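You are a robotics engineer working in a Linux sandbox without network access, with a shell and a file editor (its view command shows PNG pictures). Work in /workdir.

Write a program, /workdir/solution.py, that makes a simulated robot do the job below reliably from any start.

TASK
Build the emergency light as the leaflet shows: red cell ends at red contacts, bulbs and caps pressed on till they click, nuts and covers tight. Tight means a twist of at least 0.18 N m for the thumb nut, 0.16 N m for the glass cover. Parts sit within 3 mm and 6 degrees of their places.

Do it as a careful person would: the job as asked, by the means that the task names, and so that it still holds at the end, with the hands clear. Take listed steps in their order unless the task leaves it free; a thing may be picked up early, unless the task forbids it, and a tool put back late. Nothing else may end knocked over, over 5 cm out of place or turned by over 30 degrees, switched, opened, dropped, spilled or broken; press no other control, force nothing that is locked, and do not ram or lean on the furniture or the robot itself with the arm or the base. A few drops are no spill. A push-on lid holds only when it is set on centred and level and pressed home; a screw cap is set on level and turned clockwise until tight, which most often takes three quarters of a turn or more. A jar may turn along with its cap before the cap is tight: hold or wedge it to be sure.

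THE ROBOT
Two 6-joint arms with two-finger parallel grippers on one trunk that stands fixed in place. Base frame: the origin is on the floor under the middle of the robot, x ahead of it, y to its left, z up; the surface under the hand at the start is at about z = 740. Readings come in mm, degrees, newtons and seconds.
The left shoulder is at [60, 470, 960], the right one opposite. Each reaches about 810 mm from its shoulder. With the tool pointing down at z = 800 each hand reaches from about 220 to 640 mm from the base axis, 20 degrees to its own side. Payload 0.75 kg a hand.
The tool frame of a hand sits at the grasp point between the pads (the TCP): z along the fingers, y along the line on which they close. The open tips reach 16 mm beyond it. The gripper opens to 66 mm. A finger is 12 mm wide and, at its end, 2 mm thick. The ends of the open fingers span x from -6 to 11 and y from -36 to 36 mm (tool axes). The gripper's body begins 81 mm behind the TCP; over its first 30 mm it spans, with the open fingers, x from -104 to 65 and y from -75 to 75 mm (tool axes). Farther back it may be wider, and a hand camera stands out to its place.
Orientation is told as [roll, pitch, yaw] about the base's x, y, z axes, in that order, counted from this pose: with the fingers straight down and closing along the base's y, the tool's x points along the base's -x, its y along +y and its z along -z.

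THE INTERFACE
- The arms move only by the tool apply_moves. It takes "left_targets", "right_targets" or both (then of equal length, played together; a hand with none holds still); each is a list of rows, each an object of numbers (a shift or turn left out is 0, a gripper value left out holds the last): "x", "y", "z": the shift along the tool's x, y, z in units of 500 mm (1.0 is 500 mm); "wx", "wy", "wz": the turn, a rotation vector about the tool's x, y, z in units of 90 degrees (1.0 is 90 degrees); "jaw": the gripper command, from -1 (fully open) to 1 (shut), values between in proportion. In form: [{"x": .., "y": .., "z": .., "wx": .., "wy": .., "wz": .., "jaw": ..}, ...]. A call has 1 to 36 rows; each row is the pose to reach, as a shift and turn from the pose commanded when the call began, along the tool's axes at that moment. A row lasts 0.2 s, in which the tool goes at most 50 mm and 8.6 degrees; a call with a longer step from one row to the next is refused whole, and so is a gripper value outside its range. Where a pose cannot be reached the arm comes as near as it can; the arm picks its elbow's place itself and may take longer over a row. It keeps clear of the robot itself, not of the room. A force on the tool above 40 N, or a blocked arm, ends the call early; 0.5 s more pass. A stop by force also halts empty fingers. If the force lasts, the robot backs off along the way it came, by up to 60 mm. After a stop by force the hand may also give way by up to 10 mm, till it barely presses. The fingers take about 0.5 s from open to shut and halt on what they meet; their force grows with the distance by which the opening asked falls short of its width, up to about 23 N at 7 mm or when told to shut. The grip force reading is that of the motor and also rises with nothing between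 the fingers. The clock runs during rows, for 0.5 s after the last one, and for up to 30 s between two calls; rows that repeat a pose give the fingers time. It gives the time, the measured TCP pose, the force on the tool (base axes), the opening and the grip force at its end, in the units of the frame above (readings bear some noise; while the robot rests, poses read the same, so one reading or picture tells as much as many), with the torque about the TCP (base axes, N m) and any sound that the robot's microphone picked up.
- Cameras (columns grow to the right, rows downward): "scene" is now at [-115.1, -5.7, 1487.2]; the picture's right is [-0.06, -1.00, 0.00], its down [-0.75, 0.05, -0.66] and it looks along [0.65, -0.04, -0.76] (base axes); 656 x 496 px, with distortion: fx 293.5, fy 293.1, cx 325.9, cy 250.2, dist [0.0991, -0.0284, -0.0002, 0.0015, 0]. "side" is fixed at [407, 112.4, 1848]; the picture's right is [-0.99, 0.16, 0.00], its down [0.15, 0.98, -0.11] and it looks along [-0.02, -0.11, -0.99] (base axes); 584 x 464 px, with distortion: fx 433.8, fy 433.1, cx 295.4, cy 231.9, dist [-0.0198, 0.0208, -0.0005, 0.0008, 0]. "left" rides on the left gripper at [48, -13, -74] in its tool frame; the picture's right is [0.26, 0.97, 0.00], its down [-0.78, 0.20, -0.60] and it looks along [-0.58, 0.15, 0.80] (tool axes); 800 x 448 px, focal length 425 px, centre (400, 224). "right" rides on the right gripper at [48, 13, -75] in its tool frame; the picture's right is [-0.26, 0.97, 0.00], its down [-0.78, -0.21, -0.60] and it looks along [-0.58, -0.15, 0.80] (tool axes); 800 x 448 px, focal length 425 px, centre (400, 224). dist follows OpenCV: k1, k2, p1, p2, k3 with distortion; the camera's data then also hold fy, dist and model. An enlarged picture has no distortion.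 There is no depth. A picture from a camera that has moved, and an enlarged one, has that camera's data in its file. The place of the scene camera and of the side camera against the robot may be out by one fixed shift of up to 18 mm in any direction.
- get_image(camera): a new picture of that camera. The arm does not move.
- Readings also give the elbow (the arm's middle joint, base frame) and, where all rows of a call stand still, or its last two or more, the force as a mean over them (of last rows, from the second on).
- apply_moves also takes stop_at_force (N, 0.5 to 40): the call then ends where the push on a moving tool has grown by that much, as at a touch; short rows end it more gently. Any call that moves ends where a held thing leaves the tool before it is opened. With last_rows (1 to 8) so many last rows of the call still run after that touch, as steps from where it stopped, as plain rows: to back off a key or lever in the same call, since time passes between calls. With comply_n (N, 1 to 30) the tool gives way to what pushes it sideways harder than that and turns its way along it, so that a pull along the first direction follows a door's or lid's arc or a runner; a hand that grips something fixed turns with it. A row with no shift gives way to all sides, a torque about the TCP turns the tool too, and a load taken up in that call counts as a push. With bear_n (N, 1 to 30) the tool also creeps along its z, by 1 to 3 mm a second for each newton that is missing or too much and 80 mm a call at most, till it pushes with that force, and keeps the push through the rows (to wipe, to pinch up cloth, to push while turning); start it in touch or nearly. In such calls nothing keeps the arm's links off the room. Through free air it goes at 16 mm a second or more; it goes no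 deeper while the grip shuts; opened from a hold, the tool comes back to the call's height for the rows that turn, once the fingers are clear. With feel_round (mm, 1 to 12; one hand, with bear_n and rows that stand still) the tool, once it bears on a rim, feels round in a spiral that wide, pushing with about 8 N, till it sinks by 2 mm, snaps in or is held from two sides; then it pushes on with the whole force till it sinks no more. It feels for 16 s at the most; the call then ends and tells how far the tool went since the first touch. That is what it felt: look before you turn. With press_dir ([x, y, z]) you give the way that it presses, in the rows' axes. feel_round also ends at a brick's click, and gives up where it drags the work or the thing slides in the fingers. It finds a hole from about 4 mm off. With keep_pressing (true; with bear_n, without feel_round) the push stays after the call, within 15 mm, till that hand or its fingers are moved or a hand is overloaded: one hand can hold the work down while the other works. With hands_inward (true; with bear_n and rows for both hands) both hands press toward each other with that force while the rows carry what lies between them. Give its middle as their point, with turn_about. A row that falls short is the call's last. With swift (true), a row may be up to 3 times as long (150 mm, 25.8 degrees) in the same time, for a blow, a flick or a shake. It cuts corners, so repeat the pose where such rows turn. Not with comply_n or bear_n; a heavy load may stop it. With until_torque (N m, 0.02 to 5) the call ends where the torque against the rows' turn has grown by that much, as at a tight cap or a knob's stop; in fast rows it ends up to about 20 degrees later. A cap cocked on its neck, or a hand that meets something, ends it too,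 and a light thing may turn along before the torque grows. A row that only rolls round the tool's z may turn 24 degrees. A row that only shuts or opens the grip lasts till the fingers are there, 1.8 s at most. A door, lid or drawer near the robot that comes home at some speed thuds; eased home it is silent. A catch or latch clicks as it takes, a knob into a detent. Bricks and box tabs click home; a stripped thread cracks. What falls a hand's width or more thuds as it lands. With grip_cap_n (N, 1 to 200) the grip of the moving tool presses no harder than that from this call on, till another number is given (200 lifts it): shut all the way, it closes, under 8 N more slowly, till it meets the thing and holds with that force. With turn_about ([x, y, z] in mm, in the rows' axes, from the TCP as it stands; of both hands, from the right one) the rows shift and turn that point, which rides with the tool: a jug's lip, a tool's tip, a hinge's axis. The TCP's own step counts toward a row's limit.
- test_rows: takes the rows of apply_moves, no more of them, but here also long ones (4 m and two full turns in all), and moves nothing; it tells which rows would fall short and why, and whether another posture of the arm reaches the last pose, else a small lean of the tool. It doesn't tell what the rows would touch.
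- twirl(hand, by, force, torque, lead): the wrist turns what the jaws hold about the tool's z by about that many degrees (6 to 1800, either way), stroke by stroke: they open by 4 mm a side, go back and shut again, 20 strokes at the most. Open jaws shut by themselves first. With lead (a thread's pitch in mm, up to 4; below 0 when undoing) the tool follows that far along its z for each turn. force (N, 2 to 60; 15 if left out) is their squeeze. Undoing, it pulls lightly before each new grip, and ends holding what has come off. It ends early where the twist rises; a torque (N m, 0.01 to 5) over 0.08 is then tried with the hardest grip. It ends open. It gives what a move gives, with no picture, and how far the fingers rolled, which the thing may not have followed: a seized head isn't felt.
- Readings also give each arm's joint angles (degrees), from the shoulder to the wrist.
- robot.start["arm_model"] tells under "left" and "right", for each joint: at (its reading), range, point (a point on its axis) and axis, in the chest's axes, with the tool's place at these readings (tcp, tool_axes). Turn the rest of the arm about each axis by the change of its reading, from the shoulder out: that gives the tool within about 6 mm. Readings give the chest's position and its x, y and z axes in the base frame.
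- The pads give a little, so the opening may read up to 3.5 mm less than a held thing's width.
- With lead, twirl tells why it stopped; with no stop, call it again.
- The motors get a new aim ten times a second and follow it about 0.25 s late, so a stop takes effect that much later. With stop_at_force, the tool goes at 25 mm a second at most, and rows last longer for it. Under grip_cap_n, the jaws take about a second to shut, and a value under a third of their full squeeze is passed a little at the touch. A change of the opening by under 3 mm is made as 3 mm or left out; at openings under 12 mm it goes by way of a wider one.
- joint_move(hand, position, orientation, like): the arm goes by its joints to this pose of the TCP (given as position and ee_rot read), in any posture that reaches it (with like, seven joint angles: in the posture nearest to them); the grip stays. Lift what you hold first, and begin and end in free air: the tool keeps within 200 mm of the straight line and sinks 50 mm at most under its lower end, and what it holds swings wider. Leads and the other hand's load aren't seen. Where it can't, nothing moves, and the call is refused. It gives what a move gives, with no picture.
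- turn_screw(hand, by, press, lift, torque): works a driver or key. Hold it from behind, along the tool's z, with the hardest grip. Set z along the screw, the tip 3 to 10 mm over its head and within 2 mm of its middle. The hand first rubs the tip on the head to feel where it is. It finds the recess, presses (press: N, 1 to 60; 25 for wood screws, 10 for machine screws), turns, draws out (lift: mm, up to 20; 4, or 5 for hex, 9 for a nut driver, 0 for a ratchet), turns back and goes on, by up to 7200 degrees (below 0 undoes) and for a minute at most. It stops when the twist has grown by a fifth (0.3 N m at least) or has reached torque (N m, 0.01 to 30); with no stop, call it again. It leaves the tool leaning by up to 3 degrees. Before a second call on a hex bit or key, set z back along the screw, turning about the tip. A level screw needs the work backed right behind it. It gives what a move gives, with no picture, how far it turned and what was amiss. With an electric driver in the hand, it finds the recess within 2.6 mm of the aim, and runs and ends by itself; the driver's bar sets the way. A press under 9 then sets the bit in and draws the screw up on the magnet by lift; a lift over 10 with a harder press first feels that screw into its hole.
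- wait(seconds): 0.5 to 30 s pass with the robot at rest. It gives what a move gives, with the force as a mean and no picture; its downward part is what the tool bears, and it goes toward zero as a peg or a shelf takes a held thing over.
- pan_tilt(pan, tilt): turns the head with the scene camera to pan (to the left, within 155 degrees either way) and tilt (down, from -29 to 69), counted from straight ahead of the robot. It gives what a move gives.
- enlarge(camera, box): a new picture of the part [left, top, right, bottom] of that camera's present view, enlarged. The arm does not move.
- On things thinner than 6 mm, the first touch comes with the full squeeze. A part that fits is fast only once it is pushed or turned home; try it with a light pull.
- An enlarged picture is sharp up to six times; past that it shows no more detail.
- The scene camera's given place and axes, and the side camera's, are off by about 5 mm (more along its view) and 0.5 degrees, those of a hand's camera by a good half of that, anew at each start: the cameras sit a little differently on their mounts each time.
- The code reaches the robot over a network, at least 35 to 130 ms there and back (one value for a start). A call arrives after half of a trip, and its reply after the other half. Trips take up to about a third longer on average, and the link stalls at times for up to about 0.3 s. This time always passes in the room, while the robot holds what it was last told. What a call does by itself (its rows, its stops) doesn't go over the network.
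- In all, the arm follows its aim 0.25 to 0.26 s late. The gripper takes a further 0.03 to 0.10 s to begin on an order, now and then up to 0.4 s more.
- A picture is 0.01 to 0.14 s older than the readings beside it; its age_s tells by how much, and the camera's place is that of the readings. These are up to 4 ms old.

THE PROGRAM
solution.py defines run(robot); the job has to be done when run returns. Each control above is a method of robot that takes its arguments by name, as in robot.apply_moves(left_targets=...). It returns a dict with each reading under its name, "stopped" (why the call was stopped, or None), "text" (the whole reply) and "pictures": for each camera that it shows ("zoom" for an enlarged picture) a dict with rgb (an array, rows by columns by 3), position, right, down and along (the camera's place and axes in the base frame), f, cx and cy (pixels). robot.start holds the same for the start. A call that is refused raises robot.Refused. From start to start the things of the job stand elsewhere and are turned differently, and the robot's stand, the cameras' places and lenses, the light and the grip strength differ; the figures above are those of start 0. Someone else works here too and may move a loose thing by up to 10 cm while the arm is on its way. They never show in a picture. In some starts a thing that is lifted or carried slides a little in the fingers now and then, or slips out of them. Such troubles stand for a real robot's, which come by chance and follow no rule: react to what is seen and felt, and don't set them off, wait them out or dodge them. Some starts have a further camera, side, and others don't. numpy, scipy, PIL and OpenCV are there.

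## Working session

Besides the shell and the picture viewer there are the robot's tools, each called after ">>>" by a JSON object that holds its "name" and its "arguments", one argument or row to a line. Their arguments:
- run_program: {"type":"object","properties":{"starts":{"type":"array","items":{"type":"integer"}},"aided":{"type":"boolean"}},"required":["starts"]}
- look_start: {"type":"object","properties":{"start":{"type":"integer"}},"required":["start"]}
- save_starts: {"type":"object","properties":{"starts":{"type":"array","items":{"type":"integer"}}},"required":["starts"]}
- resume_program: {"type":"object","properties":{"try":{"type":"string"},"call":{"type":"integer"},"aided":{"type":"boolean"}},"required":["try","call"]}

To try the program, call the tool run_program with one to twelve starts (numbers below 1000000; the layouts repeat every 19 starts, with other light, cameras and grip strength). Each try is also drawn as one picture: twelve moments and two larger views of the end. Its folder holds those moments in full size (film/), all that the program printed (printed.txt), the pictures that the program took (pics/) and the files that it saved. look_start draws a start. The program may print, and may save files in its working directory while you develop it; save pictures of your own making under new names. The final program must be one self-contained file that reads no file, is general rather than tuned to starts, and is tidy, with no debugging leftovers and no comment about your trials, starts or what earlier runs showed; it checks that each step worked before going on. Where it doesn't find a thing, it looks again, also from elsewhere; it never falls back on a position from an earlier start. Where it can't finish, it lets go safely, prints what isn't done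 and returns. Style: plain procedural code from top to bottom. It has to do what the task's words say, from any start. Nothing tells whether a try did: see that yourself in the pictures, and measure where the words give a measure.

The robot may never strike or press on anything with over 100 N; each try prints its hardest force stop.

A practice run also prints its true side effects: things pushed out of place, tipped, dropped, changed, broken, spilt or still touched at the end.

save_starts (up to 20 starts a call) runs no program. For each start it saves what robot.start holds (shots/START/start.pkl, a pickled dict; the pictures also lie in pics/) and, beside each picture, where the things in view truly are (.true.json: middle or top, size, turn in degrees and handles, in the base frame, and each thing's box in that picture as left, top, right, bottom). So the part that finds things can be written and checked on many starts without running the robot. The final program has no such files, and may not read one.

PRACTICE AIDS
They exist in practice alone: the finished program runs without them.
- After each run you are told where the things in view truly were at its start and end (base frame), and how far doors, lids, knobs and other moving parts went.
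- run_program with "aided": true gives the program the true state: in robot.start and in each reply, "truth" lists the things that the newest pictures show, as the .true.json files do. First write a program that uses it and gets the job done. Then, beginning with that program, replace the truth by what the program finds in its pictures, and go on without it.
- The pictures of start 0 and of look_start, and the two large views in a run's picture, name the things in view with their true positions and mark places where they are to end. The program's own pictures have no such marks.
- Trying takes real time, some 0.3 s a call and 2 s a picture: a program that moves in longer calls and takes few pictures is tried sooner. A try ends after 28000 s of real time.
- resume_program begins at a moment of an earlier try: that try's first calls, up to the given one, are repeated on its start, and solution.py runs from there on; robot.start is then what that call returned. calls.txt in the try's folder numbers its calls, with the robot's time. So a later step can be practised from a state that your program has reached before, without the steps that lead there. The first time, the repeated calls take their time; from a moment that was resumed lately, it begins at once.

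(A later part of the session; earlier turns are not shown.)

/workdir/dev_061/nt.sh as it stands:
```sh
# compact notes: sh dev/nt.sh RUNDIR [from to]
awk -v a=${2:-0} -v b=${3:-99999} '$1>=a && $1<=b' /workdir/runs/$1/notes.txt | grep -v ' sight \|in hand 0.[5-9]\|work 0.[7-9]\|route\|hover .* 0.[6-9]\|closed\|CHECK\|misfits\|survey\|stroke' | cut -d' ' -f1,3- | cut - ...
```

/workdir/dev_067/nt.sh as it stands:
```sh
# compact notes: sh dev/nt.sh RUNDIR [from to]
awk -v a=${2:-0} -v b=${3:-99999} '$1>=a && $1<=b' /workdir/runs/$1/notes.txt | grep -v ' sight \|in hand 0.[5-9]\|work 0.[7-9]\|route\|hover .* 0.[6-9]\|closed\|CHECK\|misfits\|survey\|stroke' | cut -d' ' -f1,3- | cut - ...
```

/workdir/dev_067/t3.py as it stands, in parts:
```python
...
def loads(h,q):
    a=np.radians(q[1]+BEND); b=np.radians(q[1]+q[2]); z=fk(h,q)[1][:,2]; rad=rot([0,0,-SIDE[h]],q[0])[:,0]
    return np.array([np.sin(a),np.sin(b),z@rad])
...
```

```bash
cd /workdir && cat > dev/audit.py <<'EOF'
import sys, glob, json, re, os
for r in sorted(glob.glob(f'/workdir/runs/{sys.argv[1]}_start*')):
    sounds, stops = {}, []
    for line in open(r + '/log.jsonl'):
        d = json.loads(line)
        rep = d.get('r') or {}
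        t = rep.get('text', '')
        for m in re.findall(r'(?im)^.*(?:sound|heard|microphone).*$', t):
            k = re.sub(r'[\d.]+', '', m)[:50]
            sounds[k] = sounds.get(k, 0) + 1
        if rep.get('stopped') and 'torque' not in str(rep['stopped']) and 'twist' not in str(rep['stopped']):
            stops.append((d['n'], str(rep['stopped'])[:40]))
    tw = [l for l in open(r + '/notes.txt') if ' twists ' in l]
    mx = [max(float(x) for x in re.findall(r'-?\d+\.?\d*', l.split('twists')[1])[:-1]) for l in tw]
    print(os.path.basename(r), sounds, mx, stops)
EOF
python dev/audit.py 070
```

```text
070_start122 {'heard: snap': 4} [31.3, 35.0, 11.0, 35.3, 28.7] [(469, 'stopped in row 4 (right hand): the force'), (470, 'stopped in row 4 (right hand): the force'), (471, 'stopped in row 4 (right hand): the force')]
070_start123 {'heard: snap': 4} [28.0, 31.7, 11.0, 36.0, 13.3, 29.3] [(261, 'stopped in row 4 (right hand): the held ')]
070_start130 {'heard: snap': 4} [29.7, 29.0, 42.0, 29.7] []
070_start131 {'heard: snap': 4} [23.3, 20.0, 28.7, 30.3, 26.7, 29.0] []
070_start132 {'heard: snap': 4} [32.0, 28.3, 35.0, 32.0] []
070_start133 {'heard: snap': 4} [30.0, 31.0, 26.3, 27.3] []
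070_start134 {'heard: snap': 4} [5.7, 10.0, 30.0, 29.0, 35.3, 6.7, 26.0] []
070_start135 {'heard: snap': 4} [29.3, 24.3, 27.3, 27.0] [(556, 'stopped in row 3 (right hand): it sank a')]
070_start136 {'heard: snap': 4} [31.0, 32.7, 31.7, 31.3] []
070_start137 {'heard: snap': 4} [31.3, 9.3, 35.7, 29.3, 26.7] []
070_start138 {'heard: snap': 4} [34.7, 36.7, 31.3, 32.0] []
070_start139 {'heard: snap': 4} [39.0, 32.3, 28.3, 30.3] []
```

```bash
cd /workdir && sh dev/nt.sh 070_start122 450 490; python - <<'EOF'
import json
for line in open('/workdir/runs/070_start122/log.jsonl'):
    d=json.loads(line)
    if 465<=d['n']<=474:
        t=d['r'].get('text','')
        print(d['n'],d['name'],d['r'].get('stopped'), [l for l in t.split('\n') if l.startswith(('right_position','right_wrist','right_joint','right_ee'))])
EOF
grep -n "def tow" -A32 dev/p*.py; grep -n "def plan_shift" -A50 dev/p7_plan.py
```

```text
460 twists [0.0 15.0 12.0 9.0 2.3 15.3 27.3 35.0] 24.50
463 ===== green cap right shift 10.95 32.00 [421.7 6.8] [401.7 -53.2] [63.3 45.1 76.4 -39.7 59.4 -81.3]
469 tow [-19.8 -59.2 0.0] 5.00 [-10.2 -21.0 1.4] [0.2 0.1 -0.3 0.5] True
470 tow [-16.3 -53.4 -0.0] 5.24 [-9.4 -20.4 1.0] [0.2 -0.1 0.1 0.4] True
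471 tow [-13.1 -46.8 -0.0] 5.37 [-2.2 -3.2 -0.4] [0.5 -0.2 0.3 0.2] True
472 tow [-8.8 -38.3 -0.0] 5.07 [12.3 31.4 -17.2] [0.5 -0.3 0.3 -0.2] False
473 tow [-4.5 -28.3 -0.0] 4.50 [11.4 30.3 -16.8] [0.8 -0.2 0.3 -0.5] False
474 tow [-1.3 -18.4 -0.0] 4.02 [11.4 29.3 -18.4] [1.3 -0.2 0.3 -0.5] False
474 towed [-1.7 8.1 1.1 -0.4 0.2 -0.3]
478 ===== green cap right  3.03 8.00 [235.6 -375.9] [415.6 -49.9] [47.2 50.8 55.2 6.3 76.7 75.2]
483 ground 0.28 [1.1 -0.8 28.7]
465 get_image None []
466 apply_moves None ['right_position: [414.7, 10.4, 827.8]', 'right_ee_rot: [2.2, 34.0, 166.0]', 'right_wrist_force: [2.2, 3.1, 4.7]', 'right_joint angles: [64.2, 56.6, 0.0, 49.2, -35.6, 72.6, -90.6]']
467 apply_moves None ['right_position: [413.9, 9.5, 805.8]', 'right_ee_rot: [2.7, 33.7, 166.3]', 'right_wrist_force: [-2.1, -3.0, 4.2]', 'right_joint angles: [64.2, 58.5, 0.0, 49.8, -35.7, 70.9, -89.5]']
468 apply_moves None ['right_position: [413.8, 10.0, 805.7]', 'right_ee_rot: [2.5, 33.8, 166.2]', 'right_wrist_force: [4.3, 10.9, 5.1]', 'right_joint angles: [64.3, 58.5, 0.0, 49.9, -35.9, 70.7, -89.3]']
469 apply_moves stopped in row 4 (right hand): the force on the tool passed its limit at 40 N (the readings are from after the stop); the commanded pose is now the measured one ['right_position: [410.5, 4.3, 805.9]', 'right_ee_rot: [2.2, 34.0, 166.6]', 'right_wrist_force: [-10.2, -21.0, 1.4]', 'right_joint angles: [64.4, 56.3, 0.0, 54.4, -36.7, 68.5, -88.0]']
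470 apply_moves stopped in row 4 (right hand): the force on the tool passed its limit at 40 N (the readings are from after the stop); the commanded pose is now the measured one ['right_position: [407.4, -2.1, 805.9]', 'right_ee_rot: [2.7, 33.8, 166.9]', 'right_wrist_force: [-9.4, -20.4, 1.0]', 'right_joint angles: [64.3, 54.7, 0.0, 57.4, -36.7, 67.6, -87.4]']
471 apply_moves stopped in row 4 (right hand): the force on the tool passed its limit at 40 N (the readings are from after the stop); the commanded pose is now the measured one ['right_position: [403.3, -10.5, 806.2]', 'right_ee_rot: [2.8, 33.6, 166.7]', 'right_wrist_force: [-2.2, -3.2, -0.4]', 'right_joint angles: [64.3, 52.6, 0.0, 61.4, -37.1, 66.1, -86.2]']
472 apply_moves None ['right_position: [399.2, -20.3, 806.2]', 'right_ee_rot: [2.9, 33.6, 166.5]', 'right_wrist_force: [12.3, 31.4, -17.2]', 'right_joint angles: [64.3, 50.5, 0.0, 65.6, -37.6, 64.7, -84.6]']
473 apply_moves None ['right_position: [396.1, -30.1, 806.5]', 'right_ee_rot: [2.8, 33.6, 166.2]', 'right_wrist_force: [11.4, 30.3, -16.8]', 'right_joint angles: [64.1, 48.5, 0.0, 69.5, -38.1, 63.1, -83.2]']
474 apply_moves None ['right_position: [393.4, -40.2, 807.0]', 'right_ee_rot: [2.8, 33.6, 166.2]', 'right_wrist_force: [11.4, 29.3, -18.4]', 'right_joint angles: [63.9, 46.6, 0.0, 73.4, -38.8, 61.5, -82.0]']
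dev/p1_robot.py:281:def tow(hand, T):
dev/p1_robot.py-282-    """Drags the held thing over the table, taking some of its weight. While it lags the pull grows, up to a limit."""
dev/p1_robot.py-283-    pull, way = 5.0, gap_between(T, tool(hand))[:2]
dev/p1_robot.py-284-    for _ in range(45):
dev/p1_robot.py-285-        before, miss = tool(hand), gap_between(T, tool(hand))[:3] * (1, 1, 0)
dev/p1_robot.py-286-        distance = np.linalg.norm(miss)
dev/p1_robot.py-287-        if miss[:2] @ way < 12 * np.linalg.norm(way) or pull > 13:
dev/p1_robot.py-288-            return
dev/p1_robot.py-289-        q = joints_for(hand, shifted(T, -miss * max(1 - 10 / distance, 0)))
dev/p1_robot.py-290-        aim = q - np.where(q > joints(hand), *play_of(hand, q)) + lead(hand, q, (0, 0, 0), pull * miss / distance + 3 * UP)
dev/p1_robot.py-291-        play(hand, joint_path(hand, aim, 15))
dev/p1_robot.py-292-        note('tow', miss, pull, np.array(world['reading'][hand + '_wrist_force']), gap_between(tool(hand), T)[2:], bool(world['reading']['stopped']))
dev/p1_robot.py-293-        pull += np.clip((8 - np.linalg.norm(gap_between(tool(hand), before)[:2])) / 5, -1.5, 1.5)
dev/p1_robot.py-294-
dev/p1_robot.py-295-
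dev/p1_robot.py-296-def bear_down(hand, q, point, force):
dev/p1_robot.py-297-    """Presses straight down from a posture with a point of the tool."""
dev/p1_robot.py-298-    rising, falling = play_of(hand, q)
dev/p1_robot.py-299-    aim = q - np.where(np.isin(range(6), (1, 2)), rising, (rising + falling) / 2) + lead(hand, q, point, -force * UP)
dev/p1_robot.py-300-    play(hand, joint_path(hand, aim, 6) + [aim])
dev/p1_robot.py-301-
dev/p1_robot.py-302-
dev/p1_robot.py-303-def relax(hand):
dev/p1_robot.py-304-    """Takes the push off the tool; slowly, or the hand would jump."""
dev/p1_robot.py-305-    play(hand, joint_path(hand, resting_aim(hand), 3))
dev/p1_robot.py-306-
dev/p1_robot.py-307-
dev/p1_robot.py-308-def roll(hand, by, step, sink=0.0, **options):
dev/p1_robot.py-309-    """Rolls the tool clockwise by so many degrees, while it sinks along its axis."""
dev/p1_robot.py-310-    shares = np.linspace(0, 1, int(abs(by) / step) + 2)[1:]
dev/p1_robot.py-311-    aim = backward(hand, forward(hand, arms[hand]['aim']) @ frame(p=sink * UP)) - np.eye(6)[5] * SIDE[hand] * by
dev/p1_robot.py-312-    return send(hand, [dict(wz=by * share / 90, z=sink * share / 500) for share in shares.tolist()], aim, **options)
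dev/p1_robot.py-313-
281:def plan_shift(name, urgent=False, ignore=()):
282-    """The best way to slide the housing towards the hands. Unless urgent, it has to gain much, and the hand has to pull."""
283-    base = support()
284-    shifts = np.array([(x, y, 0) for x in range(-160, 41, 10) for y in range(-240, 241, 10) if np.hypot(x, y) > (24 if urgent else 35)])
285-    gains = awkwardness(name, np.zeros((1, 3))) - awkwardness(name, shifts) - np.linalg.norm(shifts, axis=1) / 100
286-    for shift in shifts[np.argsort(-gains)[:np.sum(gains > (0.5 if urgent else 3.5))]]:
287-        if slides_freely(shift, ignore):
288-            hands = [hand for hand in HANDS if urgent or (SHOULDER[hand] - base['pose'][:3, 3]) @ shift > 0]
289-            plan = cheapest(plan_carry(hand, base, [shifted(base['pose'], shift)]) for hand in hands)
290-            if plan['cost'] < 14:
291-                return dict(plan, shift=shift)
292-    return dict(cost=np.inf)
293-
294-
295-def plan_aside(things, reserved=()):
296-    """The best way to move one of these things to a free spot."""
297-    plan = cheapest(plan_carry(hand, thing, turned(frame(p=spot), range(0, 360, 15)))
298-                    for thing in things for hand in HANDS for spot in free_spots(thing, hand, hand, reserved)[:3])
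299-    return dict(plan, relay=True)
300-
301-
302-def plan_room(name):
303-    """A move that makes room for a kind of thing: of a part that hems it in, of the housing, or of a part in its way."""
304-    parts, base = spare_parts(), support()
305-    plan = plan_aside([other for other in parts for thing in loose(name) if other is not thing and not other.get('relayed')
306-                       and distance_to(*body(other), carry(thing['pose'], foot_of(thing)) + 12 * UP) < 25])
307-    if plan['cost'] < np.inf or any(thing['pose'][2, 3] > TABLE_Z + 8 and overlap(thing, base) for thing in parts):
308-        return plan
309-    plan = plan_shift(name, True, parts)
310-    blocking = [thing for thing in parts if 'shift' in plan and not slides_freely(plan['shift'], [other for other in parts if other is not thing])]
311-    if not blocking:
312-        return plan
313-    plan = plan_aside(blocking, [dict(base, pose=shifted(base['pose'], plan['shift'] * share)) for share in (0.6, 1.2)])
314-    return plan if plan['cost'] < np.inf else plan_shift(name, True)
315-
316-
317-def fingertip(R):
318-    """The point of the fingertips that bears on a top when the tool is turned like this."""
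319-    return np.array([2.6 - np.clip(42 * R[2, 0], -5.9, 5.9), 0, 16])
320-
321-
322-def top_of(kind):
323-    return min(kind['solids'][:, 4].max(), kind['height'] + 1)
324-
325-
326-def plan_touch(thing, gap):
327-    """The hand and the pose in which its fingertips stand on a thing's top, as upright as can be."""
328-    kind = KINDS[thing['kind']]
329-    top, yaws = thing['pose'][:3, 3] + top_of(kind) * UP, range(0, 360, 90 if kind['fold'] else 15)
330-    attitudes = [(tilt, attitude(heading(thing['pose']) + yaw, tilt)) for tilt in range(-40, 41, 8) for yaw in yaws]
331-    options = [(abs(tilt) / 10, frame(R, top - R @ fingertip(R)), gap) for tilt, R in attitudes]
```

```bash
cd /workdir && sed -n 128,330p dev/p1_robot.py
```

```text
def ask(control, **arguments):
    try:
        reply = getattr(world['robot'], control)(**arguments)
    except world['robot'].Refused as refusal:
        raise Trouble(f'the robot refused a call ({refusal})')
    if 'left_position' in reply:
        take_reading(reply)
    return reply


def take_reading(reply):
    """Notes the joint readings, made finer by the reading of the tool's pose, and any click."""
    world['reading'] = reply
    world['clicks'] += 'snap' in str(reply.get('heard'))
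    weight = np.array([0.5, 0.5, 0.5, 1, 1, 1])
    for hand in HANDS:
        q = np.delete(reply[hand + '_joint angles'], 2)
        J = levers(hand, q) * weight[:, None]
        miss = gap_between(read_pose(hand), forward(hand, q)) * weight
        arms[hand]['q'] = q + np.linalg.solve(J.T @ J + np.eye(6), J.T @ miss)


def read_pose(hand):
    angles = world['reading'][hand + '_ee_rot']
    return frame(Rot.from_euler('xyz', angles, degrees=True).as_matrix() @ FINGERS_DOWN, world['reading'][hand + '_position'])


def joints(hand):
    return arms[hand]['q']


def tool(hand):
    return true_pose(hand, joints(hand))


def opening(hand):
    return world['reading'][hand + '_finger_gap']


def play_of(hand, q):
    """By how much each joint stays off its aim when it turns up and when it turns down: sag, less or plus friction."""
    outward = forward(hand, q)[:3, 2] @ turn(z=-SIDE[hand] * q[0])[:, 0]
    elbow_load = np.sin(np.radians(q[1] + q[2])) + 0.4 * outward
    shoulder_load = np.sin(np.radians(q[1] + ELBOW_BEND)) + 0.7 * elbow_load
    return (np.array([-0.15, 0.2 * shoulder_load, 0.0, -0.1, -0.24, -0.15]),
            np.array([0.15, 1.4 * shoulder_load, 0.9 * elbow_load, 0.1, 0.16, 0.15]))


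def resting_aim(hand):
    """The aim under which no joint is about to slip either way."""
    return joints(hand) - np.mean(play_of(hand, joints(hand)), 0)


def infer_aim(hand, before):
    """In free air a joint rests within its play, and at its edge if it has just turned. That keeps the noted aim true."""
    q = joints(hand)
    rising, falling = play_of(hand, q)
    lag = np.clip(q - arms[hand]['aim'], rising, falling)
    moved = np.clip((np.abs(q - before) - 0.1) / 0.4, 0, 0.8)
    arms[hand]['aim'] = q - lag - (np.where(q > before, rising, falling) - lag) * moved


def send(hand, rows, aim, gap=None, **options):
    """Plays rows that end at the given aim; gives the reply."""
    if gap is not None:
        rows = [dict(row, jaw=float(np.clip(1 - gap / 33, -1, 1))) for row in rows]
    reply = ask('apply_moves', **{hand + '_targets': rows}, **options)
    astray = reply['stopped'] or 'out of reach' in reply['text'] or 'bear_n' in options
    arms[hand]['aim'] = joints(hand) if astray else np.array(aim)
    if 'left the tool' in str(reply['stopped']):
        raise Trouble(f'something has slipped out of the {hand} hand')
    return reply


def play(hand, path, gap=None, **options):
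    """Sends the arm's aim through a list of joint angles."""
    steps = [inverse(forward(hand, arms[hand]['aim'])) @ forward(hand, q) for q in path]
    rows = [dict(zip(('x', 'y', 'z', 'wx', 'wy', 'wz'), np.r_[T[:3, 3] / 500, turn_of(T[:3, :3]) / 90].tolist())) for T in steps]
    return send(hand, rows, path[-1], gap, **options)


def joint_path(hand, last, stride):
    """Even steps from the present aim to another one, the last of them twice."""
    first = arms[hand]['aim']
    count = rows_needed(hand, first, last, stride)
    return [first + (last - first) * (i + 1) / count for i in range(count)] + [last]


def rows_needed(hand, first, last, stride):
    poses = [forward(hand, first + (last - first) * s) for s in np.linspace(0, 1, 9)]
    steps = np.array([gap_between(a, b) for a, b in zip(poses, poses[1:])])
    return int(8 * max(np.linalg.norm(steps[:, :3], axis=1).max() / stride, np.linalg.norm(steps[:, 3:], axis=1).max() / 8)) + 1


def stagger(hand, goal, gap):
    """Turns shoulder and elbow by turns, the one that lifts the hand first, so that their friction doesn't add up."""
    first = joints(hand)
    count = int(np.abs(goal - first)[1:3].max() / 2.5) + 1
    step = (goal - first) / count
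    lead = 1 if step[1] < step[2] else 2
    for i in range(count):
        for joint, q in ((lead, first + step * i + (np.eye(6)[lead] - np.eye(6)[4]) * step[lead]), (3 - lead, first + step * (i + 1))):
            lag = np.where(np.where(np.isin(range(6), (1, 2)), step[joint], step) > 0, *play_of(hand, q))
            if play(hand, joint_path(hand, q - lag, 10), gap)['stopped']:
                raise Trouble(f'the {hand} hand was stopped')


def follow(hand, path, goal, gap):
    """Plays a path. The friction of a stretched arm can pass for a push and stop it; then it goes on more gently."""
    for i in range(0, len(path), 36):
        if play(hand, path[i:i + 36], gap)['stopped']:
            note('STOP', joints(hand), goal, np.array(world['reading'][hand + '_wrist_force']))
            return stagger(hand, goal, gap)


def travel(hand, T, gap=None):
    """A long move through free air, joint by joint."""
    goal, before = joints_for(hand, T), joints(hand)
    follow(hand, joint_path(hand, goal - np.where(goal > before, *play_of(hand, goal)), 42), goal, gap)
    infer_aim(hand, before)


def slide(hand, T, gap=None, stride=20.0, free=True):
    """A short straight move that takes up the play of each joint as it goes. Unless free, it may end in touch."""
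    before = now = joints(hand)
    start = tool(hand)
    change = gap_between(T, start)
    count = min(int(max(np.linalg.norm(change[:3]) / stride, np.linalg.norm(change[3:]) / 5)) + 1, 35)
    path, lag = [], now - arms[hand]['aim']
    for i in range(count):
        q = joints_for(hand, nudged(start, change * (i + 1) / count))
        lag = lag + (np.where(q > now, *play_of(hand, q)) - lag) * np.clip(np.abs(q - now) / 0.15, 0, 0.9)
        path.append(q - lag)
        now = q
    follow(hand, path + path[-1:], now, gap)
    if free:
        infer_aim(hand, before)


def settle(hand, T, within, tries):
    """Corrects the tool's place until the readings say that it is there."""
    for _ in range(tries):
        if np.linalg.norm(gap_between(T, tool(hand)) * (1, 1, 0.6, 1, 1, 1)) < within:
            return
        slide(hand, T)


def lead(hand, q, point, force):
    """By how much each joint's aim has to be set off for a point of the tool to push with that force."""
    return force @ np.degrees(levers(hand, q + arms[hand]['trim'][:6], point)[:3]) / 1000 / STIFFNESS


def tow(hand, T):
    """Drags the held thing over the table, taking some of its weight. While it lags the pull grows, up to a limit."""
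    pull, way = 5.0, gap_between(T, tool(hand))[:2]
    for _ in range(45):
        before, miss = tool(hand), gap_between(T, tool(hand))[:3] * (1, 1, 0)
        distance = np.linalg.norm(miss)
        if miss[:2] @ way < 12 * np.linalg.norm(way) or pull > 13:
            return
        q = joints_for(hand, shifted(T, -miss * max(1 - 10 / distance, 0)))
        aim = q - np.where(q > joints(hand), *play_of(hand, q)) + lead(hand, q, (0, 0, 0), pull * miss / distance + 3 * UP)
        play(hand, joint_path(hand, aim, 15))
        note('tow', miss, pull, np.array(world['reading'][hand + '_wrist_force']), gap_between(tool(hand), T)[2:], bool(world['reading']['stopped']))
        pull += np.clip((8 - np.linalg.norm(gap_between(tool(hand), before)[:2])) / 5, -1.5, 1.5)


def bear_down(hand, q, point, force):
    """Presses straight down from a posture with a point of the tool."""
    rising, falling = play_of(hand, q)
    aim = q - np.where(np.isin(range(6), (1, 2)), rising, (rising + falling) / 2) + lead(hand, q, point, -force * UP)
    play(hand, joint_path(hand, aim, 6) + [aim])


def relax(hand):
    """Takes the push off the tool; slowly, or the hand would jump."""
    play(hand, joint_path(hand, resting_aim(hand), 3))


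def roll(hand, by, step, sink=0.0, **options):
    """Rolls the tool clockwise by so many degrees, while it sinks along its axis."""
    shares = np.linspace(0, 1, int(abs(by) / step) + 2)[1:]
    aim = backward(hand, forward(hand, arms[hand]['aim']) @ frame(p=sink * UP)) - np.eye(6)[5] * SIDE[hand] * by
    return send(hand, [dict(wz=by * share / 90, z=sink * share / 500) for share in shares.tolist()], aim, **options)


def set_jaws(hand, gap):
    play(hand, [arms[hand]['aim']] * 3, gap)
    return opening(hand)


def wake(robot):
    """Reads how the cameras sit on the hands; they are trimmed later."""
    world.update(robot=robot, scene=robot.start['pictures']['scene'], scene_shift=np.zeros(3), things=[], clicks=0, slides=[], misses=[], failed=[])
    take_reading(robot.start)
    for hand in HANDS:
        picture = robot.start['pictures'][hand]
        arms[hand].update(trim=np.zeros(15), mount=inverse(read_pose(hand)) @ camera_pose(picture), aim=resting_aim(hand), held=None)


def camera_pose(picture):
    axes = np.c_[picture['right'], picture['down'], picture['along']]
```

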